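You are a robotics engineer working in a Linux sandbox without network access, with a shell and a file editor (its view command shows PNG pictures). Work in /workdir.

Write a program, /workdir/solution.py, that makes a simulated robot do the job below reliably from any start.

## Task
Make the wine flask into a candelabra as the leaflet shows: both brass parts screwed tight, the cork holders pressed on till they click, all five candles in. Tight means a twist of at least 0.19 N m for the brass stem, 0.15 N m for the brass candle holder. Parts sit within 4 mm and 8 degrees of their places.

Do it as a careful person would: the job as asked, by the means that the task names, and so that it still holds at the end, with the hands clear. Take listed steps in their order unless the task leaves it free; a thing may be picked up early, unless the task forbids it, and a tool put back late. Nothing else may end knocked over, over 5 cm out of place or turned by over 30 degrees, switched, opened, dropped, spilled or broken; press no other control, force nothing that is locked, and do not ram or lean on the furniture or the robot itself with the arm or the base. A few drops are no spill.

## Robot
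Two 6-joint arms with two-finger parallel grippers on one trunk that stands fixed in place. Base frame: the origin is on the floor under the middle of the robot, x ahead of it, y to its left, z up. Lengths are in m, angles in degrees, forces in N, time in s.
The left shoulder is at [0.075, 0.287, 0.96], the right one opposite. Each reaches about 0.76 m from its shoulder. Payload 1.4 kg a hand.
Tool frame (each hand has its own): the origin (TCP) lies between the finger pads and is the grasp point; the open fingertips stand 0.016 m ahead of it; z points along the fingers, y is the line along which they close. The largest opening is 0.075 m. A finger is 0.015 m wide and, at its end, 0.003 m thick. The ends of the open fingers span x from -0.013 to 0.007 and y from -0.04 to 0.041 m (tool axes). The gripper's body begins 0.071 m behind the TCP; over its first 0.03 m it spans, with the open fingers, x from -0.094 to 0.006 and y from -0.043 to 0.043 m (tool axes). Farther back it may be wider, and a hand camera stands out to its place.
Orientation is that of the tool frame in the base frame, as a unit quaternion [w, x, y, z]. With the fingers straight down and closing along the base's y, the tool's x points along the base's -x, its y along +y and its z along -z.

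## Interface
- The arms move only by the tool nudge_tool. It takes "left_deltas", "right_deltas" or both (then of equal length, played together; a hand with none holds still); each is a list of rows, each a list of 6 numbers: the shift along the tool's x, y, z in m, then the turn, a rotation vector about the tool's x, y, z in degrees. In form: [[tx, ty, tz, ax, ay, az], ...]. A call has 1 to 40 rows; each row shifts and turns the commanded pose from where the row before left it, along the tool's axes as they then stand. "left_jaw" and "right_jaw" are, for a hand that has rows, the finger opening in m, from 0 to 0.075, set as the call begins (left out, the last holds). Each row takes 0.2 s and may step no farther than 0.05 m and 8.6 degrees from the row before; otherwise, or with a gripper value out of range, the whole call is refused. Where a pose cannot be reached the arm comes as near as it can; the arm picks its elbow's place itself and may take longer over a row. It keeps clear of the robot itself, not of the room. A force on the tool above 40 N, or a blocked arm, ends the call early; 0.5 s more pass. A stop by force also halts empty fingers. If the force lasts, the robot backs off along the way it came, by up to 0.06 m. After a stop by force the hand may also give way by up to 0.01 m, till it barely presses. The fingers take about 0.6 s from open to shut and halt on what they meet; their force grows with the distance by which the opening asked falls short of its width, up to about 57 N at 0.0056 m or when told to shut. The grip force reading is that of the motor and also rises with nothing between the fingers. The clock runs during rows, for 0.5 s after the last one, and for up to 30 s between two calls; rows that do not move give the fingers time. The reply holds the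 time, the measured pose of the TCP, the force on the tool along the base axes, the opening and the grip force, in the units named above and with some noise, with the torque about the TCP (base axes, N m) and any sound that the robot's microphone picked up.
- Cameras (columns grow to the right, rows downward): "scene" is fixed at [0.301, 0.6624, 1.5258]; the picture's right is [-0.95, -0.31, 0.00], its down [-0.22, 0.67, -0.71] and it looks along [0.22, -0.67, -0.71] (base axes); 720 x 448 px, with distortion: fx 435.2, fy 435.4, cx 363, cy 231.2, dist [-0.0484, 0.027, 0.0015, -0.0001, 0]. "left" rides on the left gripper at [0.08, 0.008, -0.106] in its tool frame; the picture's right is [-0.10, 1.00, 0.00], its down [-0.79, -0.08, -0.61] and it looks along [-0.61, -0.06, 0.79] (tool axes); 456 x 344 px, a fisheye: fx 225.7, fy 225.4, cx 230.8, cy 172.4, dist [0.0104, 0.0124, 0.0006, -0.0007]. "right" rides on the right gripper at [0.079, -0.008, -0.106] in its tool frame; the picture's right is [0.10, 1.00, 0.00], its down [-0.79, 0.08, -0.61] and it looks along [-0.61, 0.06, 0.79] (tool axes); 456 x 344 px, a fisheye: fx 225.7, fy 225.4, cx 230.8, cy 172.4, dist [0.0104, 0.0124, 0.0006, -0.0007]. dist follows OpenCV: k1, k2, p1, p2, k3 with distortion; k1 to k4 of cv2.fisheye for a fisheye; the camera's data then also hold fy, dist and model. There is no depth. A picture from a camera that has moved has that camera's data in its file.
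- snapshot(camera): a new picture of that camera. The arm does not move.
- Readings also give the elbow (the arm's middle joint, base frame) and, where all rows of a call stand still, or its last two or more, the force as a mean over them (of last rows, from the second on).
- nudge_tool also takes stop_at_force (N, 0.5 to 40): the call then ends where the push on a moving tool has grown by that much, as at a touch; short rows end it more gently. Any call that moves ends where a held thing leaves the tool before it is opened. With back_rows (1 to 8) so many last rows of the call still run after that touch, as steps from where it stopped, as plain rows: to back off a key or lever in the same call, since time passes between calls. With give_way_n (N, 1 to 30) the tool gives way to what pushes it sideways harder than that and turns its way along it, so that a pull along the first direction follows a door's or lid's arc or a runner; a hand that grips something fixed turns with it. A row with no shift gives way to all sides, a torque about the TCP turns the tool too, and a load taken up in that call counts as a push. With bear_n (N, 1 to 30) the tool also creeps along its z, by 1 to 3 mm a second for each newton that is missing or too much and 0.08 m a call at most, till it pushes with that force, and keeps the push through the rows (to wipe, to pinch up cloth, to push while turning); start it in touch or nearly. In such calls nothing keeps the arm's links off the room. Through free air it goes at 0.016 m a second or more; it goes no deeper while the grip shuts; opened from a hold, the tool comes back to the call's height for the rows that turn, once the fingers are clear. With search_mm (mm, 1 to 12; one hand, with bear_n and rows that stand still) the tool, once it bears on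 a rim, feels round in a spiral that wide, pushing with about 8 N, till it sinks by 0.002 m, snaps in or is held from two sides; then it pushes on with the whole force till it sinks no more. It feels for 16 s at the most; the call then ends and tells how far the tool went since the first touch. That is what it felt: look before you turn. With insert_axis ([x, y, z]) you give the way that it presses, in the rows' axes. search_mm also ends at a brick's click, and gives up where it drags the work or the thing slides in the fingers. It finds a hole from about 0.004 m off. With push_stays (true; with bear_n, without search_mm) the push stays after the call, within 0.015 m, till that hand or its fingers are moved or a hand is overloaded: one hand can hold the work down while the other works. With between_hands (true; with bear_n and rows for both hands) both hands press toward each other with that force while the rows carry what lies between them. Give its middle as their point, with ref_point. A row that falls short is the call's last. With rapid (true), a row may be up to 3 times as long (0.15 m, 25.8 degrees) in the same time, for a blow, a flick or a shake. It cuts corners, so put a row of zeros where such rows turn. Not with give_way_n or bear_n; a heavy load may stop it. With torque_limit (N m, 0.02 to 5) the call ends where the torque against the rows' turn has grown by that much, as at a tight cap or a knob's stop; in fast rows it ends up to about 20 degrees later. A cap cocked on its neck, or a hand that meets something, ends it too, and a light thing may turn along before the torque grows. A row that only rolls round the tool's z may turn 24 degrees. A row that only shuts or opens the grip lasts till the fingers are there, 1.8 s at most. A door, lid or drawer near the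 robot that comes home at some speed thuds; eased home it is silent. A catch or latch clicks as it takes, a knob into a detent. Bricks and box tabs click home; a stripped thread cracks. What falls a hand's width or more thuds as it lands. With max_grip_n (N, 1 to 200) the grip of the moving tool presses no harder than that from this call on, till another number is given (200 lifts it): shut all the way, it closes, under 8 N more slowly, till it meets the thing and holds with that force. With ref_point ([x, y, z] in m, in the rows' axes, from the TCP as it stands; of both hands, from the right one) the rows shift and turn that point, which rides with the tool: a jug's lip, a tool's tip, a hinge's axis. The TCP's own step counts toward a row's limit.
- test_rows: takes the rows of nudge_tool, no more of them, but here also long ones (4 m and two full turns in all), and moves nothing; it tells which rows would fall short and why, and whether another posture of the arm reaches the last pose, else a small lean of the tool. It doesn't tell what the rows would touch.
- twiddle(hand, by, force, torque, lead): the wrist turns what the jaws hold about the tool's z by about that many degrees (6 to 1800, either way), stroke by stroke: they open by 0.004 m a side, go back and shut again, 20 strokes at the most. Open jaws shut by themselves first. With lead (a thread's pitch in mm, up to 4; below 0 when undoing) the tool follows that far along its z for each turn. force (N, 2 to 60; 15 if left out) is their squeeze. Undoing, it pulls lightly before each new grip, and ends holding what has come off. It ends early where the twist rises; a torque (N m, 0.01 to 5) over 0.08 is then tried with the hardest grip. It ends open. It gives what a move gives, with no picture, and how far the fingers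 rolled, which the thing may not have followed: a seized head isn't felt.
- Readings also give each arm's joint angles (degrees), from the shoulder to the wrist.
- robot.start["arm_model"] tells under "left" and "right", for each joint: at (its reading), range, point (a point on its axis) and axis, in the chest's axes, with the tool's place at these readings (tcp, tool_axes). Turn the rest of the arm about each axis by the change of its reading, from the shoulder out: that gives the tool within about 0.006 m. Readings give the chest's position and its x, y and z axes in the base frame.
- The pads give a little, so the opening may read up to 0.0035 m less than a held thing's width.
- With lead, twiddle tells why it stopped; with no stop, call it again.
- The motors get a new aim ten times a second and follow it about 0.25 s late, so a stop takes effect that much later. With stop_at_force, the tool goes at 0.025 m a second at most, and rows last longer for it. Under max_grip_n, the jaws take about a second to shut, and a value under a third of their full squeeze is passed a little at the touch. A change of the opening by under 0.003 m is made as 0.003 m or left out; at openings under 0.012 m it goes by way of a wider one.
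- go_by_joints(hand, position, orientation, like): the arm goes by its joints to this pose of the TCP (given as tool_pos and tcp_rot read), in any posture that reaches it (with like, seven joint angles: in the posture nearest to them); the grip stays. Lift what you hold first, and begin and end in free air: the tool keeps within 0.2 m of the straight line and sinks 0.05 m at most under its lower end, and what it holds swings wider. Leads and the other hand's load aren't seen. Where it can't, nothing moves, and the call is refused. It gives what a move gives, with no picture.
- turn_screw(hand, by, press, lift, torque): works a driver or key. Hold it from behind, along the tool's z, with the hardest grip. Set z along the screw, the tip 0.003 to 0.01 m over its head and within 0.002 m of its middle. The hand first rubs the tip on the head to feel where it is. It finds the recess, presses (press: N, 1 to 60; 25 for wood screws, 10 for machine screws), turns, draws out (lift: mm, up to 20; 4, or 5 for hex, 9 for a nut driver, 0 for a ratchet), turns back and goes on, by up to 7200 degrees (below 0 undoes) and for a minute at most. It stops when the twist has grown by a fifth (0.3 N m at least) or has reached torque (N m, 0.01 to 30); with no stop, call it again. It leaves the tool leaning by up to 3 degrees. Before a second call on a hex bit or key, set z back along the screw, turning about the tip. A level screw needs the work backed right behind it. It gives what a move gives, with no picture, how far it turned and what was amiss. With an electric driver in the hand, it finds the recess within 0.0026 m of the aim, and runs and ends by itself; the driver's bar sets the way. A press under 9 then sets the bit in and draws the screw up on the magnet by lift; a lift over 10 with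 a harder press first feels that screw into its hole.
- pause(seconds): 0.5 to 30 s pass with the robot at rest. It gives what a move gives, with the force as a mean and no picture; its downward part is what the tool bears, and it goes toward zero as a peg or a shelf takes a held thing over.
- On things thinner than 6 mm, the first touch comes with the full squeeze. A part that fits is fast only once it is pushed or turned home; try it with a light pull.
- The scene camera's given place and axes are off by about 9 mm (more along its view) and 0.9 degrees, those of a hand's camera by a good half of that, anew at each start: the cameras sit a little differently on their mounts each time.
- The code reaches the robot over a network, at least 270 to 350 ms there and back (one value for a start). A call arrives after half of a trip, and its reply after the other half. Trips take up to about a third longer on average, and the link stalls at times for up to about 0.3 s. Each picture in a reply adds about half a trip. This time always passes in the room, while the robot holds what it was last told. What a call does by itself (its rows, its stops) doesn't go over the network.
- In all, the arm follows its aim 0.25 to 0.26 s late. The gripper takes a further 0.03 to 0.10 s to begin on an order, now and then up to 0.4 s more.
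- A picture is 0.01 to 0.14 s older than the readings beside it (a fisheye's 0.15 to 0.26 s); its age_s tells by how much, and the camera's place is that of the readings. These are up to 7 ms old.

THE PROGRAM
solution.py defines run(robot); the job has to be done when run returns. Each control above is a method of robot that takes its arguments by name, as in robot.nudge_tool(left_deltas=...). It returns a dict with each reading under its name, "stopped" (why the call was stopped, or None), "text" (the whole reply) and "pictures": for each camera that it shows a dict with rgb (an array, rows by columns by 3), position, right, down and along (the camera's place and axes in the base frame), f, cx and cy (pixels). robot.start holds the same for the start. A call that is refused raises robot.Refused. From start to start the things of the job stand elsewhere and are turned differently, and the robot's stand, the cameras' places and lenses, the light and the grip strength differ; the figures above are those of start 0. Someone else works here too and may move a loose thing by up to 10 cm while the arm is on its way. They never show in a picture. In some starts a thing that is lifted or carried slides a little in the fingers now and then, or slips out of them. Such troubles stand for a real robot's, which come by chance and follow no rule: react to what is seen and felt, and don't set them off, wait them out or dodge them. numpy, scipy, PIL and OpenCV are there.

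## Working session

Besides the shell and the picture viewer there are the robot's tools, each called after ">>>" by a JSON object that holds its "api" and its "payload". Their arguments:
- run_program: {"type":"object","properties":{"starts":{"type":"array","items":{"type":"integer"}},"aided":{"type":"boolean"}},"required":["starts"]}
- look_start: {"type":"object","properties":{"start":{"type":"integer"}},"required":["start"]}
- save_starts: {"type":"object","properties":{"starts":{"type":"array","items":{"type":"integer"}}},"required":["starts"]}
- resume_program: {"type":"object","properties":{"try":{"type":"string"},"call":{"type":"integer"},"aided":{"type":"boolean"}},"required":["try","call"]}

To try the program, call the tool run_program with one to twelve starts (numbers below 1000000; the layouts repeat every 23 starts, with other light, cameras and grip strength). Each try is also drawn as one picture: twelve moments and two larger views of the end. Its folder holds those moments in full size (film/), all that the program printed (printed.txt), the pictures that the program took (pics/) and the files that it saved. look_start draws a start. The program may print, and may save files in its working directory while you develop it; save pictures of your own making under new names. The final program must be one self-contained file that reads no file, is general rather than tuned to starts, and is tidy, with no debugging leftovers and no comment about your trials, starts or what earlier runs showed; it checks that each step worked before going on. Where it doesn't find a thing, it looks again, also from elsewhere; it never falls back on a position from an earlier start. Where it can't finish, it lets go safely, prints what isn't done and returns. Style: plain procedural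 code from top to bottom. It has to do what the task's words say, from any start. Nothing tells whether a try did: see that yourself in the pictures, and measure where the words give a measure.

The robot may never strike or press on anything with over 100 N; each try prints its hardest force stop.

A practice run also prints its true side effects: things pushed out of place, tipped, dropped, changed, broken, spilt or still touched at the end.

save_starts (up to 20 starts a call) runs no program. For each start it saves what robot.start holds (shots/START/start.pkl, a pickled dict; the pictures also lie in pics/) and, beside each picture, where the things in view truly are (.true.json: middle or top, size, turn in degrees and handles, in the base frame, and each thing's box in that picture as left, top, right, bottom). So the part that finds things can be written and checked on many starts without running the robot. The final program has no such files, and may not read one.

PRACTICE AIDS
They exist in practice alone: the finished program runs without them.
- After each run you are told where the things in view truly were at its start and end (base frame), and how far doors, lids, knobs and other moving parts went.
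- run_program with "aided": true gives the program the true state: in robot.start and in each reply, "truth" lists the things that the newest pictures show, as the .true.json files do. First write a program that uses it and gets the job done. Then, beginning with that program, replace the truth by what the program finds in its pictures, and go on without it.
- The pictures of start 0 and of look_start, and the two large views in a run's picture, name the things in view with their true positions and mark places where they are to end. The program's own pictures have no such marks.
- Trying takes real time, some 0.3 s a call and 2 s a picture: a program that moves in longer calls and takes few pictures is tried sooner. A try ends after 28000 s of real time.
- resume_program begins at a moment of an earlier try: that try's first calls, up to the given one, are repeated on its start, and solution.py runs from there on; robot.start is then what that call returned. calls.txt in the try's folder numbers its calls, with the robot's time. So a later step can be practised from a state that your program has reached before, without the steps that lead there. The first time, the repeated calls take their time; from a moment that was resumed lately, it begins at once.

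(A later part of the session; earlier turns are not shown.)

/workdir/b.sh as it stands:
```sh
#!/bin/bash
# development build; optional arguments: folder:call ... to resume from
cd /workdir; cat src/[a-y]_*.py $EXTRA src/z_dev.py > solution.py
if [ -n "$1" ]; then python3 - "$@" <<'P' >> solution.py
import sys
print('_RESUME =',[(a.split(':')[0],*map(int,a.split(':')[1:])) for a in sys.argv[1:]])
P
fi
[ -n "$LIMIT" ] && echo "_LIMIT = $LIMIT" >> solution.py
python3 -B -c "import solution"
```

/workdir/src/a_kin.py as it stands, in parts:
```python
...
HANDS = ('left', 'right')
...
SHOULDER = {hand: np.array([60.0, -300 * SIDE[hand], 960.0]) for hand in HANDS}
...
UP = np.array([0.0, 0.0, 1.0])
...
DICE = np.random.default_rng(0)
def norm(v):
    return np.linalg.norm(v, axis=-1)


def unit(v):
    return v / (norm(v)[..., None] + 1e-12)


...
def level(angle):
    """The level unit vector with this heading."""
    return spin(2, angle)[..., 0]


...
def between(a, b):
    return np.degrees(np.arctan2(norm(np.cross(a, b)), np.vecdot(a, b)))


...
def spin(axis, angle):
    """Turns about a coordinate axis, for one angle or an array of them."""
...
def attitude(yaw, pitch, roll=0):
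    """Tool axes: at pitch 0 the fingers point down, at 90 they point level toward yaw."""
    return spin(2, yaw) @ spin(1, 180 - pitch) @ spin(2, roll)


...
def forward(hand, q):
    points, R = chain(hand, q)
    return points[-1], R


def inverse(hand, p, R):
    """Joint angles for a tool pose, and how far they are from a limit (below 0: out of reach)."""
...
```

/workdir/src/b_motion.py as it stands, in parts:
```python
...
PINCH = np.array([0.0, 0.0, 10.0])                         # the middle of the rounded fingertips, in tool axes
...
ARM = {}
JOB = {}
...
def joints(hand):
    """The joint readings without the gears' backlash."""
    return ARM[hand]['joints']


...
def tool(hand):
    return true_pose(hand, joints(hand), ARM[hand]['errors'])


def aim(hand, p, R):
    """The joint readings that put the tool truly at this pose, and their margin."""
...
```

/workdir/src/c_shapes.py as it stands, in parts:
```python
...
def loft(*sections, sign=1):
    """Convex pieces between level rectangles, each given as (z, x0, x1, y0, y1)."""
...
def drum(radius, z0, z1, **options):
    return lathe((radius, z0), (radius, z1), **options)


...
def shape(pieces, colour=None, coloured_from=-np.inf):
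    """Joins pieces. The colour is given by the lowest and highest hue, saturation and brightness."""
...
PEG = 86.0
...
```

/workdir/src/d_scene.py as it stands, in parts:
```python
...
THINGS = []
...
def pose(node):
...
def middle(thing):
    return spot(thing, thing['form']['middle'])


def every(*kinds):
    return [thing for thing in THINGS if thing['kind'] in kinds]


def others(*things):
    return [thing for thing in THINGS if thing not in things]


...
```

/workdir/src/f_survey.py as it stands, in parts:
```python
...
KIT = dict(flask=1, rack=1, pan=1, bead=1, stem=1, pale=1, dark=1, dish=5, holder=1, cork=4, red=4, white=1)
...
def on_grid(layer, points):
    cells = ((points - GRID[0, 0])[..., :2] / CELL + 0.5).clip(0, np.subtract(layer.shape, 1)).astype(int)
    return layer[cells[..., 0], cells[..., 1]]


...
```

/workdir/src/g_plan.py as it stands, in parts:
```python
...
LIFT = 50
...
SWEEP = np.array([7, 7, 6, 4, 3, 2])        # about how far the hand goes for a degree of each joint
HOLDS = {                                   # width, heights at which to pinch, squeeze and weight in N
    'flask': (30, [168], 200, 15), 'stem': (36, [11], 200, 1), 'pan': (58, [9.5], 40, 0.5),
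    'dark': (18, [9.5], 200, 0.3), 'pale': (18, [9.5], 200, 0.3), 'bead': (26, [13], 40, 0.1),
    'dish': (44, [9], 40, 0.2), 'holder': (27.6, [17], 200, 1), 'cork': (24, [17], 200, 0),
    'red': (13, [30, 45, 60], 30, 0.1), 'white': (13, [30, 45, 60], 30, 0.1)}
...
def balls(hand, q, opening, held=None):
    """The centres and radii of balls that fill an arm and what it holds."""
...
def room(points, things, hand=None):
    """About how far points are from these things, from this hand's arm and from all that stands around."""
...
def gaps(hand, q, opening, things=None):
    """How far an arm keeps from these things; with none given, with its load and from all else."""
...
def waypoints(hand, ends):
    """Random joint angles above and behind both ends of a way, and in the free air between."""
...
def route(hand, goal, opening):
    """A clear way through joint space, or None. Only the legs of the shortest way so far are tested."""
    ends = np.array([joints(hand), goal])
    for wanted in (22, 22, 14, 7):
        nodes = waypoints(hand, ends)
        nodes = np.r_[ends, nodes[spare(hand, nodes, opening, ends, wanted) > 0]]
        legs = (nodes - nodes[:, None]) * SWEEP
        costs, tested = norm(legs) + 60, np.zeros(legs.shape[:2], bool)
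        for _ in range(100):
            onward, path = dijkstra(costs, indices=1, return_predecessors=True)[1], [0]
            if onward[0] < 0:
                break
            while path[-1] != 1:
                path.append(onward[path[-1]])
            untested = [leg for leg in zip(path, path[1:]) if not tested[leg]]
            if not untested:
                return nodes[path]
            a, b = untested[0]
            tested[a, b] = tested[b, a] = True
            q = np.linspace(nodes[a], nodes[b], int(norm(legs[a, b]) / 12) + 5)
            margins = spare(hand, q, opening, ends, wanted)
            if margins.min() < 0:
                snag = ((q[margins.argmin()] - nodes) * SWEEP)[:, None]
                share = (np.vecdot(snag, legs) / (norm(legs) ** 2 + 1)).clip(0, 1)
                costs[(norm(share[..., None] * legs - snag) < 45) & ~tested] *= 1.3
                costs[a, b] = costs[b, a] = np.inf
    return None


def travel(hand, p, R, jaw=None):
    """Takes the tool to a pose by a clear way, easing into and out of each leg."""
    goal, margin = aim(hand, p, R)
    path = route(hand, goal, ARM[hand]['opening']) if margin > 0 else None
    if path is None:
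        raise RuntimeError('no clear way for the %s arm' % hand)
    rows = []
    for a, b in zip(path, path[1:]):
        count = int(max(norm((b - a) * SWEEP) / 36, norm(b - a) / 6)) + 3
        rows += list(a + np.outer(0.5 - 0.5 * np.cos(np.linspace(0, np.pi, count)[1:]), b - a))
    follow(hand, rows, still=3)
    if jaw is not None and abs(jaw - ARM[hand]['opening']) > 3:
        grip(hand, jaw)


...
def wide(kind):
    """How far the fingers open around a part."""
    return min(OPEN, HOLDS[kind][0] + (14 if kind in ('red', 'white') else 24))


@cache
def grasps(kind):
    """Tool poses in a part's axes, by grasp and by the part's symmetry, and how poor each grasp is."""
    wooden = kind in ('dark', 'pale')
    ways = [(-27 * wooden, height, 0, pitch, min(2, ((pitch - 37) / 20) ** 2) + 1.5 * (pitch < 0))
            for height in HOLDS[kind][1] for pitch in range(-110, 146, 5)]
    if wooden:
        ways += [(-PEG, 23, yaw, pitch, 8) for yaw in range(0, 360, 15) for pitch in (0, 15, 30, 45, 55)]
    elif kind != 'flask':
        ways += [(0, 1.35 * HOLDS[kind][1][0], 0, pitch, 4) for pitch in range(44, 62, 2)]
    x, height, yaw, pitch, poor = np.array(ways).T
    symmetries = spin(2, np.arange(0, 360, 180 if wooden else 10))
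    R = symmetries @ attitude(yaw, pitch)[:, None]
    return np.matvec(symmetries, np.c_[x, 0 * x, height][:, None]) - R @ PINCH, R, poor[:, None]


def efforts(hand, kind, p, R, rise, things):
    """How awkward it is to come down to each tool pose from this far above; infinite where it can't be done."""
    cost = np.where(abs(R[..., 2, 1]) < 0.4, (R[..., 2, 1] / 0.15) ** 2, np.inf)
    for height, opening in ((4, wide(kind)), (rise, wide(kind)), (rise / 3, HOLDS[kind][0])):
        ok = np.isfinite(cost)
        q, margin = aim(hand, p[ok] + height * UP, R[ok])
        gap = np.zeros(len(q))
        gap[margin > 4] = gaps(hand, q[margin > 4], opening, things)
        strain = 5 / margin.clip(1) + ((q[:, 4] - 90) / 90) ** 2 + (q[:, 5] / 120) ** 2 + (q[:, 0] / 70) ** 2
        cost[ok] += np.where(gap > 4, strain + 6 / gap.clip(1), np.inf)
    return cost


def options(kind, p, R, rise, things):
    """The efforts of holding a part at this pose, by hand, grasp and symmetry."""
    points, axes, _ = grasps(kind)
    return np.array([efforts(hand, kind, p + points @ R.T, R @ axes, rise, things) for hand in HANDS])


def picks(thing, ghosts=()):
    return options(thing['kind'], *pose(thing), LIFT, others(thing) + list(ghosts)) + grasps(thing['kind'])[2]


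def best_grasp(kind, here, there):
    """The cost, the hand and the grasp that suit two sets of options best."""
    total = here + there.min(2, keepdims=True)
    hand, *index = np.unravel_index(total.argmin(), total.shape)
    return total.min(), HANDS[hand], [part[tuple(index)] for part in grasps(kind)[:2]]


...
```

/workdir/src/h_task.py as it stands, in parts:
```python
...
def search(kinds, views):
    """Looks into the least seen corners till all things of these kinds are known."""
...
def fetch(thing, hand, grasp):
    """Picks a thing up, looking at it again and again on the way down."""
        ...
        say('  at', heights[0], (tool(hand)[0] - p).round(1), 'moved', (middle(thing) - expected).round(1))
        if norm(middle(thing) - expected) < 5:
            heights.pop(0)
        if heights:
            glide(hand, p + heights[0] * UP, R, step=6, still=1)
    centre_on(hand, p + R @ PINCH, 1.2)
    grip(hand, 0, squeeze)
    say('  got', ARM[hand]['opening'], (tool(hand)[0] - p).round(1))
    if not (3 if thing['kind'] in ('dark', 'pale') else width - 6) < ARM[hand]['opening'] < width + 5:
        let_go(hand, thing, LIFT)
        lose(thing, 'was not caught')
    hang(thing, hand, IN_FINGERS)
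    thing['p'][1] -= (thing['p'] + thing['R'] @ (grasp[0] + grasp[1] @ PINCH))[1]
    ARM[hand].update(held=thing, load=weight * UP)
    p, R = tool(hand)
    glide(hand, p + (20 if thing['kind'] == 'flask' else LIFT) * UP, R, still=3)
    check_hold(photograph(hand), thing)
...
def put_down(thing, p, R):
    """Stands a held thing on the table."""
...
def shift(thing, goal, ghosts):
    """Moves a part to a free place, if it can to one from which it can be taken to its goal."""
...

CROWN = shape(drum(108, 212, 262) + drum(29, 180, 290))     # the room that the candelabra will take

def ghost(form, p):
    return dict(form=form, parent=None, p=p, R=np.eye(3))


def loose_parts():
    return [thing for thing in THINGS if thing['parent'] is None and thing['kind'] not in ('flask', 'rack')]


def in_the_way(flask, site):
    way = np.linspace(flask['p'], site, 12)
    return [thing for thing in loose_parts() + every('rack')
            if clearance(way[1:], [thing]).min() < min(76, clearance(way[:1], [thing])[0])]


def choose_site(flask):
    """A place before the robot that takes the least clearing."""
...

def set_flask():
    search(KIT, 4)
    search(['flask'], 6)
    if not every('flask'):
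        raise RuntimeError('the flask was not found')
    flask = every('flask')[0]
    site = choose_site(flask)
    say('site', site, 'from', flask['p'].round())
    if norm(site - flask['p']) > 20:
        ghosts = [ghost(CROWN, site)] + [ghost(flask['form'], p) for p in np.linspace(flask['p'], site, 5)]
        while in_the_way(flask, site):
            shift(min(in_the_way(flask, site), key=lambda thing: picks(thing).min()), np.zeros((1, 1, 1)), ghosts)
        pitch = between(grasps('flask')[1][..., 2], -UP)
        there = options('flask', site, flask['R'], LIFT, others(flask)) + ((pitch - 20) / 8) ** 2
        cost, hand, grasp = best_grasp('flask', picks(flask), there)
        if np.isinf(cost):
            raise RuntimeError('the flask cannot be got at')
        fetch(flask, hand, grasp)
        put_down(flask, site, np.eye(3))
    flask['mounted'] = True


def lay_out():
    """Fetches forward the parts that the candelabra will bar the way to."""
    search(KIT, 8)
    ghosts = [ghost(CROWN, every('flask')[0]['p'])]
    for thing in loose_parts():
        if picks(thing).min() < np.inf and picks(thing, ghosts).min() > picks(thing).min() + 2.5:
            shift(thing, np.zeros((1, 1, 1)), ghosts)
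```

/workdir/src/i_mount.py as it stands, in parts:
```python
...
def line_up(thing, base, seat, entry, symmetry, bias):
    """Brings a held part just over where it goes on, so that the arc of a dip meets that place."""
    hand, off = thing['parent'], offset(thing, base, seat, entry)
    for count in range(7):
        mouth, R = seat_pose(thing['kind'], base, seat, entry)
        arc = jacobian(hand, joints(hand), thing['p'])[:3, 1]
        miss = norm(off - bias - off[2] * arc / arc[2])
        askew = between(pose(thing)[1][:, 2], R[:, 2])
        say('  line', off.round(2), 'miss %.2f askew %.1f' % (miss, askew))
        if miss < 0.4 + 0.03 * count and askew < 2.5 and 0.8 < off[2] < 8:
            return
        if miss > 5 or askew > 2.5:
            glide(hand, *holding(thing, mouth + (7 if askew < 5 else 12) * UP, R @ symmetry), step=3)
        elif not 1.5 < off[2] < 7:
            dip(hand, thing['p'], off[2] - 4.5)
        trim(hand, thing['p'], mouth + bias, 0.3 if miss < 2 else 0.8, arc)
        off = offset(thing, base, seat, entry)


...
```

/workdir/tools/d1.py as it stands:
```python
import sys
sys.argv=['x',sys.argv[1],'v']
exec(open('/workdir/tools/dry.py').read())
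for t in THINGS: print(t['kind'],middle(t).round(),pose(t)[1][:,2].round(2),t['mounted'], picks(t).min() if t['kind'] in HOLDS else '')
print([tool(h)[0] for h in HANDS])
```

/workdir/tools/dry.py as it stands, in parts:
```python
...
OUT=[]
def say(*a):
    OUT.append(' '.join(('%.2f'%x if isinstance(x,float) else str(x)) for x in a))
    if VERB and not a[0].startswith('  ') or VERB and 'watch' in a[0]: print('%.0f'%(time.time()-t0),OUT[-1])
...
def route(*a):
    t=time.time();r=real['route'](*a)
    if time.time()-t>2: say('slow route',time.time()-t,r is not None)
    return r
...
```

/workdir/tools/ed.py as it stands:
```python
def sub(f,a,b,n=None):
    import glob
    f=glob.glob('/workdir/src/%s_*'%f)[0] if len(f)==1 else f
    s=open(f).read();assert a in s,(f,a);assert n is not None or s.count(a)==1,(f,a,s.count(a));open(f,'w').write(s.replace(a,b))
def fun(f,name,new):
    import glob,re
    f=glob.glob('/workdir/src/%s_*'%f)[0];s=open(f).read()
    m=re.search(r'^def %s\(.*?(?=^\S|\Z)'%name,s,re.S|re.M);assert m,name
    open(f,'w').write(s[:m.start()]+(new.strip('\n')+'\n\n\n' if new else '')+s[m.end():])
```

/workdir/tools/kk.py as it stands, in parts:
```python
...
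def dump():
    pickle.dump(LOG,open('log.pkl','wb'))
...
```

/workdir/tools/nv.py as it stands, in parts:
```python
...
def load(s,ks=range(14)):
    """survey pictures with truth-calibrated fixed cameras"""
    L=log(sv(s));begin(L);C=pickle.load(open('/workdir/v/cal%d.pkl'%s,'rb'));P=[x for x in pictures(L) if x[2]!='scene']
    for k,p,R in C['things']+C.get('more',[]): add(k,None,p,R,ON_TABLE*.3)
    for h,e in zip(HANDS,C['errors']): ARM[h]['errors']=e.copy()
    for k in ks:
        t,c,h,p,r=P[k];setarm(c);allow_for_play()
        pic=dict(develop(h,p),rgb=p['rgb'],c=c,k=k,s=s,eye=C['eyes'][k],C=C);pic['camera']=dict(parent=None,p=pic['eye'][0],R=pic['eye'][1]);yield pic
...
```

```bash
cd /workdir && pkill -f dry.py; (./py tools/d1.py "[20]" > v/dry1.txt; ./py tools/d1.py "[21]" > v/dry3.txt) & cd /workdir; ./py tools/d1.py "[5]" > v/dry2.txt; wait; tail -32 v/dry1.txt | grep -v "^red\|^white"; echo; tail -60 v/dry2.txt | grep -v "^red\|^white"; echo; tail -36 v/dry3.txt | grep -v "^red\|^white"
```

```text
10 STEP put the brass stem on
13 TROUBLE the brass stem cannot be got at
15 TROUBLE the brass stem cannot be got at
18 TROUBLE the brass stem cannot be got at
20 TROUBLE the brass stem cannot be got at
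23 TROUBLE the brass stem cannot be got at
25 TROUBLE the brass stem cannot be got at
28 TROUBLE the brass stem cannot be got at
20 FAIL put the brass stem on cpu 28 robot 182 ['[410. -20. 740.] from [454.   2. 740.]'] shifts {'TROUBLE the brass stem cannot be got at'} angle 25 0 watch [] slow 0
pale [478. 297. 753.] [ 0. -0.  1.] False 3.9277141305068892
holder [ 332. -141.  754.] [0. 0. 1.] False 2.046935599711422
bead [460. 122. 752.] [ 0. -0.  1.] False 1.6492706818630791
pan [526. 118. 745.] [ 0. -0.  1.] False 1.8446888208665062
cork [ 408. -149.  754.] [ 0. -0.  1.] False 1.5542314674999347
stem [253.  14. 758.] [-0.99 -0.13  0.  ] False inf
dish [339. 154. 744.] [-0. -0.  1.] False 2.5004218577321815
dish [342.  53. 744.] [ 0. -0.  1.] False 2.781009483866324
flask [410. -20. 841.] [0. 0. 1.] True 1.7742683921311928
dark [593. 381. 753.] [-0. -0.  1.] False 2.81256121501751
dish [448. 477. 744.] [0. 0. 1.] False 2.0612618735182124
dish [347. 320. 745.] [-0. -0.  1.] False 2.5572685628022316
dish [610.  65. 744.] [0. 0. 1.] False 2.0827651056967893
cork [ 582. -203.  754.] [-0. -0.  1.] False 1.5044677701812659
rack [ 443. -272.  751.] [-0. -0.  1.] False 
cork [ 410. -439.  754.] [-0.  0.  1.] False 1.4870247039415545
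cork [ 463. -410.  754.] [0. 0. 1.] False 1.3294328515549034
[array([ 249.99,  399.99, 1030.01]), array([ 249.98, -399.99, 1030.01])]

32 fetch dish left [346.  62. 744.] pitch 40.00
34 slow route 2.42 True
37 slow route 2.34 True
37   watch 5.07 247.00
37 STEP put a drip dish on a peg
38 bring dish 6.10
38 fetch dish left [262. -95. 744.] pitch 45.00
41 slow route 3.30 False
41 TROUBLE no clear way for the left arm
42 bring dish 6.10
42 fetch dish left [262. -95. 744.] pitch 45.00
45 slow route 3.09 False
45 TROUBLE no clear way for the left arm
47 bring dish 6.10
47 fetch dish left [262. -95. 744.] pitch 45.00
50 slow route 3.16 False
50 TROUBLE no clear way for the left arm
51 bring dish 6.10
51 fetch dish left [262. -95. 744.] pitch 45.00
54 slow route 3.07 False
54 TROUBLE no clear way for the left arm
56 bring dish 6.10
56 fetch dish left [262. -95. 744.] pitch 45.00
59 slow route 3.01 False
59 TROUBLE no clear way for the left arm
60 bring dish 6.10
60 fetch dish left [262. -95. 744.] pitch 45.00
63 slow route 3.00 False
63 TROUBLE no clear way for the left arm
64 bring dish 6.10
64 fetch dish left [262. -95. 744.] pitch 45.00
67 slow route 2.50 True
72 slow route 4.81 False
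72 TROUBLE no clear way for the left arm
72 put dish [550. 355. 740.]
76 slow route 3.66 True
5 FAIL put a drip dish on a peg cpu 76 robot 852 ['[400. -20. 740.] from [ 416. -155.  740.]'] shifts dish pale stem {'TROUBLE no clear way for the left arm'} angle 25 max bring 7 watch [5.0, 5.0, 6.0] slow 11
pale [400. -20. 970.] [0. 0. 1.] True 4.947623373895105
bead [400. -20. 983.] [ 0. -0.  1.] True inf
pan [400. -20. 952.] [ 0. -0.  1.] True 3.738114446776151
cork [ 290. -251.  754.] [ 0. -0.  1.] False 2.902782295164327
dish [244. 155. 744.] [-0.  0.  1.] False 5.8732869377366175
stem [400. -20. 966.] [0. 0. 1.] True inf
dish [436. -98. 975.] [0. 0. 1.] True 2.1158317811836356
dish [550. 355. 745.] [0. 0. 1.] False 1.668517165281316
dish [400. -20. 999.] [ 0. -0.  1.] True 2.518927386802906
flask [400. -20. 841.] [0. 0. 1.] True inf
dark [400. -20. 970.] [0. 0. 1.] True 5.5375860006178375
dish [478.  16. 975.] [0. 0. 1.] True 2.0354430224437814
rack [ 428. -460.  751.] [ 0. -0.  1.] False 
holder [ 400.  -20. 1011.] [0. 0. 1.] True 2.46765150938161
cork [ 246. -465.  754.] [0. 0. 1.] False 3.5704131796543406
cork [ 324. -524.  754.] [0. 0. 1.] False 2.2044750173936016
cork [ 556. -402.  754.] [-0.  0.  1.] False 1.206937603002036
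[array([ 249.99,  400.  , 1030.  ]), array([ 249.98, -399.99, 1030.01])]

54 fetch white right [ 618. -499.  787.] pitch 45.00
54   watch 4.31 214.00
54 STEP put a candle in
55 bring red 2.95
55 fetch red right [ 594. -432.  787.] pitch 40.00
56   watch 4.27 216.00
56 STEP put a candle in
57 bring red 3.27
57 fetch red right [ 606. -466.  787.] pitch 40.00
58   watch 4.25 233.00
58 STEP look the candelabra over
59 STEP []
21 done cpu 59 robot 1236 ['[400.   0. 740.] from [472. -95. 740.]'] shifts bead dish cork set() angle 25 max bring 11 watch [5.0, 5.0, 6.0] slow 2
pale [400.  -0. 970.] [0. 0. 1.] True inf
cork [478.  36. 987.] [0. 0. 1.] True 3.200300351839231
bead [400.  -0. 983.] [ 0. -0.  1.] True inf
stem [400.  -0. 966.] [0. 0. 1.] True inf
cork [322. -36. 987.] [0. 0. 1.] True 3.6943267727519737
dish [322. -36. 975.] [0. 0. 1.] True 3.2885387526522734
dish [364.  78. 975.] [0. 0. 1.] True 2.9134038449109494
dish [400.  -0. 999.] [0. 0. 1.] True 3.8236979716709305
dish [478.  36. 975.] [0. 0. 1.] True 3.0544726938959417
flask [400.  -0. 841.] [0. 0. 1.] True inf
dark [400.  -0. 970.] [0. 0. 1.] True inf
dish [436. -78. 975.] [0. 0. 1.] True 2.808668063176842
pan [400.  -0. 952.] [0. 0. 1.] True inf
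cork [364.  78. 987.] [0. 0. 1.] True 3.29214354534801
rack [ 594. -432.  751.] [ 0. -0.  1.] False 
cork [436. -78. 987.] [0. 0. 1.] True 3.0889244205420447
holder [ 400.   -0. 1011.] [0. 0. 1.] True 3.235179074226921
[array([ 249.99,  399.99, 1030.01]), array([ 249.99, -400.  , 1030.  ])]
```

```bash
cd /workdir && cat > /tmp/e.py <<'E'
s=open('/workdir/tools/dry.py').read()
s=s.replace("    if time.time()-t>2: say(","    if r is None or time.time()-t>2.5: pickle.dump((ARM,{k:v for k,v in JOB.items() if k not in('robot','steps')},THINGS,a),open('/workdir/v/route_%d_%d.pkl'%(s,len(OUT)),'wb'))\n    if time.time()-t>2: say(")
open('/workdir/tools/dry.py','w').write(s)
E
python3 /tmp/e.py; (./py tools/dry.py "[5]" & ./py tools/dry.py "[17,7]"; wait); ls v/route*; cat > tools/d6.py <<'E'
from nv import *
for f in sorted(glob.glob('/workdir/v/route_*.pkl')):
    a,j,t,(h,goal,op)=pickle.load(open(f,'rb'));ARM.update(a);JOB.clear();JOB.update(j);THINGS[:]=t
    ends=np.array([joints(h),goal]);res=[]
    for k in range(2):
        t0=time.time();r=route(h,goal,op);res.append('%s %.1f'%('-' if r is None else '%d/%.0f/g%.0f'%(len(r),norm(np.diff(r,axis=0)*SWEEP).sum(),np.percentile(gaps(h,np.concatenate([np.linspace(a,b,int(norm((b-a)*SWEEP)/10)+2) for a,b in zip(r,r[1:])]),op),15)),time.time()-t0))
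    print(f[17:],h,bool(ARM[h]['held']),ends.round().astype(int).tolist(),forward(h,ends)[0].round().astype(int).tolist(),gaps(h,ends,op).round(),res)
E
./py tools/d6.py
```

```text
17 done cpu 54 robot 1178 ['[400. -20. 740.] from [ 468. -156.  740.]'] shifts dish dark set() angle 25 max bring 8 watch [5.0, 5.0, 6.0] slow 1
5 FAIL put a drip dish on a peg cpu 76 robot 852 ['[400. -20. 740.] from [ 416. -155.  740.]'] shifts dish pale stem {'TROUBLE no clear way for the left arm'} angle 25 max bring 7 watch [5.0, 5.0, 6.0] slow 11
7 done cpu 58 robot 1230 ['[410. -20. 740.] from [421. -99. 740.]'] shifts stem pale cork set() angle 52 max bring 9 watch [5.0, 6.0, 6.0] slow 2
v/route_17_506.pkl
v/route_5_514.pkl
v/route_5_518.pkl
v/route_5_522.pkl
v/route_5_526.pkl
v/route_5_530.pkl
v/route_5_534.pkl
v/route_5_538.pkl
v/route_5_544.pkl
v/route_5_548.pkl
v/route_7_469.pkl
v/route_7_475.pkl
17_506.pkl left True [[31, 17, 134, -2, 81, -11], [35, 3, 99, 47, 82, -9]] [[355, 100, 802], [355, 73, 1008]] [13. 16.] ['4/771/g28 3.0', '5/484/g13 2.5']
5_514.pkl left False [[44, 42, 43, 60, 82, -10], [55, 28, 123, -8, 65, -27]] [[437, -84, 1012], [266, -80, 804]] [25. 16.] ['3/888/g18 2.8', '4/672/g12 2.4']
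5_518.pkl left False [[-30, -18, 109, 74, 79, -30], [55, 28, 123, -8, 65, -27]] [[247, 396, 1025], [266, -80, 804]] [25. 16.] ['- 2.9', '4/950/g16 2.4']
5_522.pkl left False [[-30, -18, 109, 74, 79, -30], [55, 28, 123, -8, 65, -27]] [[247, 396, 1025], [266, -80, 804]] [25. 16.] ['4/1019/g11 2.7', '- 2.9']
5_526.pkl left False [[-30, -18, 109, 74, 79, -30], [55, 28, 123, -8, 65, -27]] [[247, 396, 1025], [266, -80, 804]] [25. 16.] ['- 3.1', '- 2.8']
5_530.pkl left False [[-30, -18, 109, 74, 79, -30], [55, 28, 123, -8, 65, -27]] [[247, 396, 1025], [266, -80, 804]] [25. 16.] ['3/1247/g27 2.7', '4/928/g19 2.6']
5_534.pkl left False [[-30, -18, 109, 74, 79, -30], [55, 28, 123, -8, 65, -27]] [[247, 396, 1025], [266, -80, 804]] [25. 16.] ['- 3.0', '- 2.9']
5_538.pkl left False [[-30, -18, 109, 74, 79, -30], [55, 28, 123, -8, 65, -27]] [[247, 396, 1025], [266, -80, 804]] [25. 16.] ['- 3.3', '- 3.5']
5_544.pkl left True [[55, 27, 123, -8, 65, -27], [33, -5, 111, 32, 77, -13]] [[266, -80, 804], [360, 70, 1009]] [18. 16.] ['4/542/g11 4.5', '4/424/g11 3.4']
5_548.pkl left True [[55, 27, 123, -8, 65, -27], [-6, 33, 114, -10, 92, 2]] [[266, -80, 804], [537, 358, 802]] [18. 28.] ['5/908/g17 3.5', '- 5.2']
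7_469.pkl left False [[40, 49, 30, 66, 82, -7], [40, 13, 142, -12, 76, -15]] [[473, -65, 1013], [308, 56, 804]] [25. 13.] ['4/1236/g28 2.9', '4/1076/g28 2.7']
7_475.pkl left True [[40, 13, 142, -12, 76, -15], [30, 18, 82, 42, 82, -7]] [[308, 56, 804], [455, 54, 1011]] [13. 16.] ['5/675/g26 3.3', '5/777/g11 3.5']
```

```bash
cd /workdir && cp src/g_plan.py old/g_plan_prm.py; cat > /tmp/rrt.py <<'E'
def waypoint(hand, q):
    """Random joint angles: mostly a way above and behind these, else anywhere in the free air."""
    p, R = forward(hand, q + DICE.normal(size=6) * 15 / SWEEP)
    p = p + unit(0.5 * DICE.normal(size=3) + DICE.random() * UP - DICE.random() * R[:, 2]) * DICE.uniform(30, 300)
    q, margin = inverse(hand, p, R)
    while margin < 3 or DICE.random() < 0.25:
        swing, reach, height, pitch = DICE.uniform([-60, 220, -110, 0], [60, 450, 140, 60])
        q, margin = inverse(hand, SHOULDER[hand] + reach * level(swing) + height * UP, attitude(swing, pitch))
    return q

def advance(hand, a, b, ends, wanted):
    q = np.linspace(a, b, int(norm((b - a) * SWEEP) / 12) + 5)
    gap = gaps(hand, np.r_[ends, q], ARM[hand]['opening'])
    tight = gap[2:] < np.minimum(wanted, (gap[:2] - 3 + wanted / 100 * cdist(q * SWEEP, ends * SWEEP)).min(1))
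    return q[int(0.7 * tight.argmax())] if tight.any() else b

def route(hand, goal, opening):
    ends = np.array([joints(hand), goal])
    trees = [[ends[0]]], [[ends[1]]]
    for count in range(400):
        wanted = np.interp(count, [100, 350], [22, 7])
        target, ways = waypoint(hand, trees[count % 2][DICE.integers(len(trees[count % 2]))][-1]) if count else goal, {}
        for side in (count % 2, 1 - count % 2):
            way = min(trees[side], key=lambda way: norm((way[-1] - target) * SWEEP))
            aimed, target = target, advance(hand, way[-1], target, ends, wanted)
            ways[side] = way + [target]
            if norm((target - way[-1]) * SWEEP) > 15:
                trees[side].append(ways[side])
        if aimed is target:
            path = ways[0] + ways[1][-2::-1]
            return shorten(hand, path, ends, wanted)

def shorten(hand, path, ends, wanted):
    for _ in range(2):
        rest = [q for a, b in zip(path, path[1:]) for q in np.linspace(a, b, 4)[1:]]
        path = path[:1]
        while rest:
            last = next((k for k in range(len(rest) - 1, 0, -1) if advance(hand, path[0], rest[k], ends, wanted) is rest[k]), 0)
            path, rest = [rest[last]] + path, rest[last + 1:]
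    return np.array(path)
E
sed 's#^for f in#exec(open("/tmp/rrt.py").read())\nfor f in#; s#ends.round().astype(int).tolist(),##' tools/d6.py > /tmp/d6.py; ./py /tmp/d6.py
```

```text
17_506.pkl left True [[355, 100, 802], [355, 73, 1008]] [13. 16.] ['5/652/g25 3.9', '5/820/g27 2.4']
5_514.pkl left False [[437, -84, 1012], [266, -80, 804]] [25. 16.] ['5/1108/g17 5.5', '5/1062/g12 6.0']
5_518.pkl left False [[247, 396, 1025], [266, -80, 804]] [25. 16.] ['5/1005/g17 3.5', '4/941/g17 5.0']
5_522.pkl left False [[247, 396, 1025], [266, -80, 804]] [25. 16.] ['- 5.4', '5/1116/g15 5.1']
5_526.pkl left False [[247, 396, 1025], [266, -80, 804]] [25. 16.] ['- 5.6', '5/855/g11 5.1']
5_530.pkl left False [[247, 396, 1025], [266, -80, 804]] [25. 16.] ['- 6.2', '4/873/g18 3.9']
5_534.pkl left False [[247, 396, 1025], [266, -80, 804]] [25. 16.] ['- 5.4', '- 5.4']
5_538.pkl left False [[247, 396, 1025], [266, -80, 804]] [25. 16.] ['4/988/g17 5.0', '5/1018/g14 5.6']
5_544.pkl left True [[266, -80, 804], [360, 70, 1009]] [18. 16.] ['5/458/g12 8.0', '- 8.9']
5_548.pkl left True [[266, -80, 804], [537, 358, 802]] [18. 28.] ['4/591/g21 6.4', '3/574/g17 7.1']
7_469.pkl left False [[473, -65, 1013], [308, 56, 804]] [25. 13.] ['4/1007/g28 2.1', '4/1277/g20 2.9']
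7_475.pkl left True [[308, 56, 804], [455, 54, 1011]] [13. 16.] ['4/795/g20 5.3', '5/644/g25 2.8']
```

```bash
cd /workdir && rm v/route_*; cat > /tmp/e.py <<'E'
from ed import *
sub('h',"CROWN = shape(drum(108, 212, 262) + drum(29, 180, 290))     # the room that the candelabra will take",
"""# The room that the candelabra will take, with the narrow strip between it and the robot.
CROWN = shape(drum(108, 212, 262) + drum(29, 180, 290) + loft(*[(z, -250, 0, -100, 100) for z in (0, 20)]))""")
fun('h','set_flask','''def make_room(flask, site):
    """Moves the parts that lie in the flask's way, and those that the candelabra will bar the way to."""
    ghosts = [ghost(CROWN, site)] + [ghost(flask['form'], p) for p in np.linspace(flask['p'], site, 5)]
    for thing in sorted(loose_parts(), key=lambda thing: picks(thing).min()):
        if thing in THINGS and picks(thing, ghosts).min() > picks(thing).min() + 2.5:
            shift(thing, np.zeros((1, 1, 1)), ghosts)


def set_flask():
    search(KIT, 4)
    search(['flask'], 6)
    if not every('flask'):
        raise RuntimeError('the flask was not found')
    flask = every('flask')[0]
    site = choose_site(flask)
    say('site', site, 'from', flask['p'].round())
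    if norm(site - flask['p']) > 20:
        make_room(flask, site)
        pitch = between(grasps('flask')[1][..., 2], -UP)
        there = options('flask', site, flask['R'], LIFT, others(flask)) + ((pitch - 20) / 8) ** 2
        cost, hand, grasp = best_grasp('flask', picks(flask), there)
        if np.isinf(cost) or in_the_way(flask, site):
            raise RuntimeError('the flask cannot be moved')
        fetch(flask, hand, grasp)
        put_down(flask, site, np.eye(3))
    flask['mounted'] = True
''')
fun('h','lay_out','''def lay_out():
    search(KIT, 8)
    for flask in every('flask'):
        make_room(flask, flask['p'])
''')
sub('g','''    """The cost, the hand and the grasp that suit two sets of options best."""
    total = here + there.min(2, keepdims=True)
''','''    """The cost, the hand and the grasp that suit two sets of options best. After setbacks, chance has a say."""
    total = here + there.min(2, keepdims=True)
    total += JOB['setbacks'] * (0.3 * DICE.random(total.shape) + DICE.uniform(-0.7, 0.7, (2, 1, 1)))
''')
sub('j',"""    for count in range(7):
        try:
""","""    for count in range(7):
        JOB['setbacks'] = count
        try:
""")
E
./py /tmp/e.py; (./py tools/dry.py "[20,22,5,0,1,3,4]" > v/dry1.txt &  ./py tools/dry.py "[6,7,8,9,13,14,15]" > v/dry2.txt; wait); cat v/dry1.txt v/dry2.txt
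```

```text
20 FAIL put the brass stem on cpu 43 robot 221 ['[410. -20. 740.] from [454.   2. 740.]'] shifts dish {'TROUBLE the brass stem cannot be got at'} angle 25 0 watch [] slow 0
22 FAIL stand the flask within reach cpu 81 robot 265 ['[400. -10. 740.] from [ 409. -100.  740.]'] shifts bead dish dish {'TROUBLE the flask cannot be moved'} angle 87 0 watch [] slow 0
5 FAIL stand the flask within reach cpu 90 robot 277 ['[400. -20. 740.] from [ 416. -155.  740.]'] shifts dish dish bead dish {'TROUBLE the flask cannot be moved'} angle 84 0 watch [] slow 0
0 done cpu 78 robot 1377 ['[400.   0. 740.] from [ 575. -153.  740.]'] shifts holder bead dish dish pan dark cork set() angle 65 max bring 7 watch [5.0, 5.0, 6.0] slow 3
1 done cpu 63 robot 1276 ['[400. -20. 740.] from [410.  -3. 740.]'] shifts bead cork cork stem dish dish set() angle 24 max bring 8 watch [5.0, 5.0, 6.0] slow 0
3 done cpu 67 robot 1244 ['[400. -20. 740.] from [455. -55. 740.]'] shifts cork holder dish set() angle 83 max bring 11 watch [5.0, 5.0, 6.0] slow 0
4 done cpu 64 robot 1191 ['[400. -10. 740.] from [423. -95. 740.]'] shifts dish pan set() angle 2 max bring 9 watch [5.0, 5.0, 6.0] slow 0
6 done cpu 59 robot 1277 ['[400. -10. 740.] from [ 511. -102.  740.]'] shifts dish dish stem pan dark set() angle 25 max bring 7 watch [5.0, 5.0, 6.0] slow 0
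7 done cpu 70 robot 1343 ['[410. -20. 740.] from [421. -99. 740.]'] shifts dish pan stem cork dish pale set() angle 10 max bring 9 watch [5.0, 5.0, 6.0] slow 0
8 done cpu 67 robot 1283 ['[400. -30. 740.] from [510.  -0. 740.]'] shifts stem {'TROUBLE no clear way for the right arm'} angle 58 max bring 8 watch [5.0, 5.0, 6.0] slow 2
9 done cpu 66 robot 1266 ['[400.   0. 740.] from [517. -97. 740.]'] shifts cork pan bead dark pale set() angle 84 max bring 7 watch [5.0, 5.0, 6.0] slow 2
13 done cpu 58 robot 1190 ['[400. -10. 740.] from [459. -61. 740.]'] shifts stem dark set() angle 39 max bring 9 watch [5.0, 5.0, 6.0] slow 0
14 done cpu 66 robot 1258 ['[400. -10. 740.] from [ 510. -108.  740.]'] shifts pale dish stem dark set() angle 80 max bring 7 watch [5.0, 5.0, 6.0] slow 2
15 done cpu 73 robot 1310 ['[400. -20. 740.] from [ 455. -159.  740.]'] shifts bead cork dish cork cork stem set() angle 5 max bring 9 watch [5.0, 5.0, 6.0] slow 0
```

```bash
cd /workdir && cat > /tmp/e.py <<'E'
from ed import *
sub('h',"if thing in THINGS and picks(thing, ghosts).min() > picks(thing).min() + 2.5:","if thing in in_the_way(flask, site) or picks(thing, ghosts).min() > picks(thing).min() + 2.5:")
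E
./py /tmp/e.py; cat > /tmp/x.py <<'E'
from nv import *
a,j,t=pickle.load(open('/workdir/v/scene20.pkl','rb'));ARM.update(a);JOB.clear();JOB.update(j);THINGS[:]=t
JOB['surveyed']=True
t=every('stem')[0];k='stem';print(t['p'],t['belief'])
for dx in(0,12):
  t['p'][0]+=dx
  print(picks(t).min(),[(o['kind'],options(k,*pose(t),LIFT,others(t,o)).min()) for o in THINGS if norm(o['p']-t['p'])<200],options(k,*pose(t),LIFT,[]).min())
  p0,R0=pose(t);pts,axes,_=grasps(k);p=p0+pts@R0.T;R=R0@axes
  ok=abs(R[...,2,1])<.4;p,R=p[ok],R[ok]
  for h in HANDS:
    m=np.min([aim(h,p+z*UP,R)[1] for z in(4,50)],0);i=m>4
    for b in np.flatnonzero(i)[::7]:
            q=aim(h,p[b]+4*UP,R[b])[0];c,r=balls(h,q,wide(k));c,r=c[5:],r[5:];f=room(c,others(t))-r;n=f.argmin()
            if f[n]>-12:print(h,'gap',f[n].round(),'z',R[b][:,2].round(2),'x',R[b][:,0].round(2),'ball',n,c[n].round(),r[n])
E
./py /tmp/x.py
```

```text
[293.88  18.74 758.  ] 2.732208102499824
inf [('holder', np.float64(inf)), ('bead', np.float64(inf)), ('stem', np.float64(inf)), ('dish', np.float64(inf)), ('dish', np.float64(inf)), ('flask', np.float64(2.8424077063916626))] 2.8424077063916626
left gap -9.0 z [-0.11  0.16 -0.98] x [-0.99 -0.14  0.09] ball 6 [382. -16. 837.] 22.0
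left gap -7.0 z [ 0.02 -0.17 -0.98] x [-0.99 -0.13  0.  ] ball 23 [192.  37. 886.] 18.0
right gap -5.0 z [-0.06 -0.18 -0.98] x [-0.99 -0.11  0.09] ball 6 [378.  12. 848.] 22.0
inf [('holder', np.float64(inf)), ('bead', np.float64(inf)), ('cork', np.float64(inf)), ('stem', np.float64(inf)), ('dish', np.float64(inf)), ('dish', np.float64(inf)), ('flask', np.float64(2.7950155083878876))] 2.7950155083878876
left gap -3.0 z [ 0.02 -0.17 -0.98] x [-0.99 -0.13  0.  ] ball 6 [382.  13. 856.] 22.0
right gap -8.0 z [ 0.06  0.18 -0.98] x [-0.99 -0.11 -0.09] ball 23 [199.  -7. 881.] 18.0
```

View /workdir/shots/20/pics/000_scene.png

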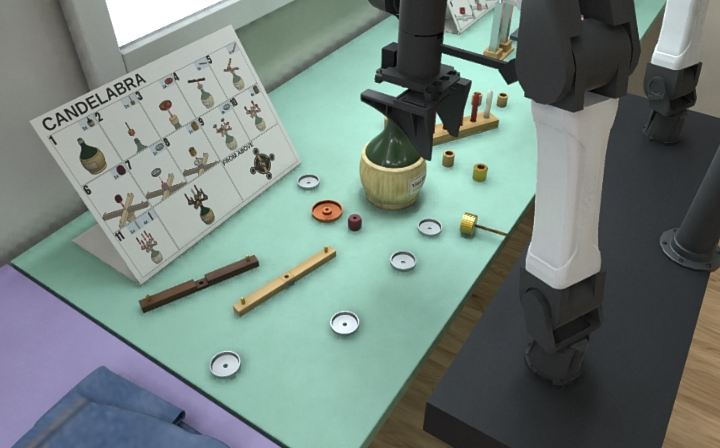

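```bash
cd /workdir && cat > /tmp/e.py <<'E'
from ed import *
fun('g','grasps','''def grasps(kind):
    """Tool poses in a part's axes, by grasp and by the part's symmetry, and how poor each grasp is.
    From a poorness of 4 on, a grasp only serves to shift the part."""
    wooden, heights = kind in ('dark', 'pale'), HOLDS[kind][1]
    ways = [(-27 * wooden, height, 0, pitch, 0, min(2, ((pitch - 37) / 20) ** 2) + 1.5 * (pitch < 0))
            for height in heights for pitch in range(-110, 146, 5)]
    if wooden:
        ways += [(-PEG, 23, yaw, pitch, 0, 8) for yaw in range(0, 360, 15) for pitch in (0, 15, 30, 45, 55)]
    elif kind == 'stem':
        ways += [(-12, 11, 0, 90, roll, 6) for roll in (-90, 90)]
    elif kind != 'flask':
        ways += [(0, 1.35 * heights[0], 0, pitch, 0, 4) for pitch in range(44, 62, 2)]
    x, height, yaw, pitch, roll, poor = np.array(ways).T
    symmetries = spin(2, np.arange(0, 360, 180 if wooden else 10))
    R = symmetries @ attitude(yaw, pitch, roll)[:, None]
    return np.matvec(symmetries, np.c_[x, 0 * x, height][:, None]) - R @ PINCH, R, poor[:, None]
''')
sub('h',"(3 if thing['kind'] in ('dark', 'pale') else width - 6)","dict(dark=3, pale=3, stem=17).get(thing['kind'], width - 6)")
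E
./py /tmp/e.py; grep -n -B2 "^def grasps" src/g_plan.py; (./py tools/dry.py "[20,22,5,10,11]" > v/dry1.txt &  ./py tools/dry.py "[12,17,18,19,21]" > v/dry2.txt; wait); cat v/dry1.txt v/dry2.txt; ./py tools/d6.py
```

```text
157-
158-@cache
159:def grasps(kind):
20 done cpu 67 robot 1184 ['[410. -20. 740.] from [454.   2. 740.]'] shifts dish stem set() angle 25 max bring 8 watch [5.0, 5.0, 6.0] slow 0
22 FAIL put a drip dish on a peg cpu 197 robot 880 ['[400. -10. 740.] from [ 409. -100.  740.]'] shifts bead pale dish dish stem holder {'TROUBLE a hand is not free', 'TROUBLE no clear way for the right arm'} angle 50 max bring 10 watch [5.0, 5.0, 6.0] slow 21
5 done cpu 72 robot 1335 ['[400. -20. 740.] from [ 416. -155.  740.]'] shifts dish dish bead pale dish stem set() angle 24 max bring 9 watch [5.0, 5.0, 6.0] slow 0
10 done cpu 62 robot 1208 ['[410. -10. 740.] from [413. -94. 740.]'] shifts cork dish set() angle 71 max bring 10 watch [5.0, 5.0, 6.0] slow 0
11 done cpu 65 robot 1230 ['[400.   0. 740.] from [ 470. -101.  740.]'] shifts bead dish dish set() angle 38 max bring 9 watch [5.0, 5.0, 6.0] slow 0
12 done cpu 66 robot 1226 ['[400. -20. 740.] from [468. -51. 740.]'] shifts dish bead stem set() angle 25 max bring 9 watch [5.0, 5.0, 6.0] slow 0
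17 done cpu 61 robot 1252 ['[400. -20. 740.] from [ 468. -156.  740.]'] shifts dish pan dish dark set() angle 86 max bring 8 watch [5.0, 5.0, 6.0] slow 0
18 done cpu 63 robot 1281 ['[410. -20. 740.] from [ 514. -149.  740.]'] shifts holder cork pan stem dark set() angle 89 max bring 10 watch [5.0, 5.0, 6.0] slow 0
19 done cpu 58 robot 1201 ['[400. -20. 740.] from [463. -56. 740.]'] shifts dish dish set() angle 78 max bring 11 watch [5.0, 5.0, 6.0] slow 0
21 done cpu 68 robot 1261 ['[400.   0. 740.] from [472. -95. 740.]'] shifts bead cork dish dish set() angle 65 max bring 11 watch [5.0, 5.0, 6.0] slow 0
Still running in the background as job /tmp/bash_jobs.1000/e33c2fa22f3d (pid 7759).
```

```bash
cd /workdir && kill -- -$(cat /tmp/bash_jobs.1000/e33c2fa22f3d/pid); cat > /tmp/x.py <<'E'
from nv import *
f=sorted(glob.glob('/workdir/v/route_22*.pkl'))[0]
a,j,t,(h,goal,op)=pickle.load(open(f,'rb'));ARM.update(a);JOB.clear();JOB.update(j);THINGS[:]=t
print(h,tool(h)[0],forward(h,goal)[0],ARM[h]['held'] is not None,joints(h),goal,on_grid(JOB['inside'],tool(h)[0]))
g=[ghost(CROWN,every('flask')[0]['p'])]
for t in every('dish'): print(middle(t),picks(t).min((1,2)),picks(t,g).min())
E
./py /tmp/x.py
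```

```text
right [ 241.04  -88.16 1033.26] [237.13 197.96 812.67] False [ 70.5  -35.17 134.66  25.45 133.72  27.49] [ 60.01  54.64  69.7   39.44  41.97 -73.35] 65.0
[465.84 -65.32 975.4 ] [2.33 2.25] inf
[344.68 -75.89 975.4 ] [3.23 1.9 ] inf
[230.   190.61 744.5 ] [5.67 7.  ] 5.672520084259055
[455.27  55.84 975.4 ] [2.32 2.31] inf
[399.98 -10.02 999.4 ] [2.63 2.57] inf
```

```bash
cd /workdir && rm v/route_*; cat > /tmp/e.py <<'E'
from ed import *
sub('g',"(q[:, 5] / 120) ** 2 + (q[:, 0] / 70) ** 2","(q[:, 5] / 120) ** 2 + (q[:, 0] / 70) ** 2\n        strain += (q[:, 0] - 48).clip(0) ** 2 / 30")
sub('g',"        nodes = waypoints(hand, ends)\n","        nodes = np.r_[waypoints(hand, ends), ARM[hand].get('trail', ends)[1:-1]]\n")
sub('g',"    rows = []\n    for a, b in zip(path, path[1:]):","    ARM[hand]['trail'], rows = path, []\n    for a, b in zip(path, path[1:]):")
E
./py /tmp/e.py; (./py tools/dry.py "[22]" > v/dry1.txt &  ./py tools/dry.py "[8]" > v/dry2.txt; wait); cat v/dry1.txt v/dry2.txt; LIMIT=4200 ./b.sh; df -h /workdir | tail -1; du -sh runs
```

```text
22 done cpu 71 robot 1380 ['[400. -10. 740.] from [ 409. -100.  740.]'] shifts bead pale dish dish stem holder dish set() angle 25 max bring 7 watch [5.0, 5.0, 6.0] slow 0
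8 done cpu 58 robot 1161 ['[400. -30. 740.] from [510.  -0. 740.]'] shifts stem set() angle 25 max bring 7 watch [5.0, 5.0, 6.0] slow 1
/dev/vda        252G  3.4G   78G   5% /
1.7G	runs
```

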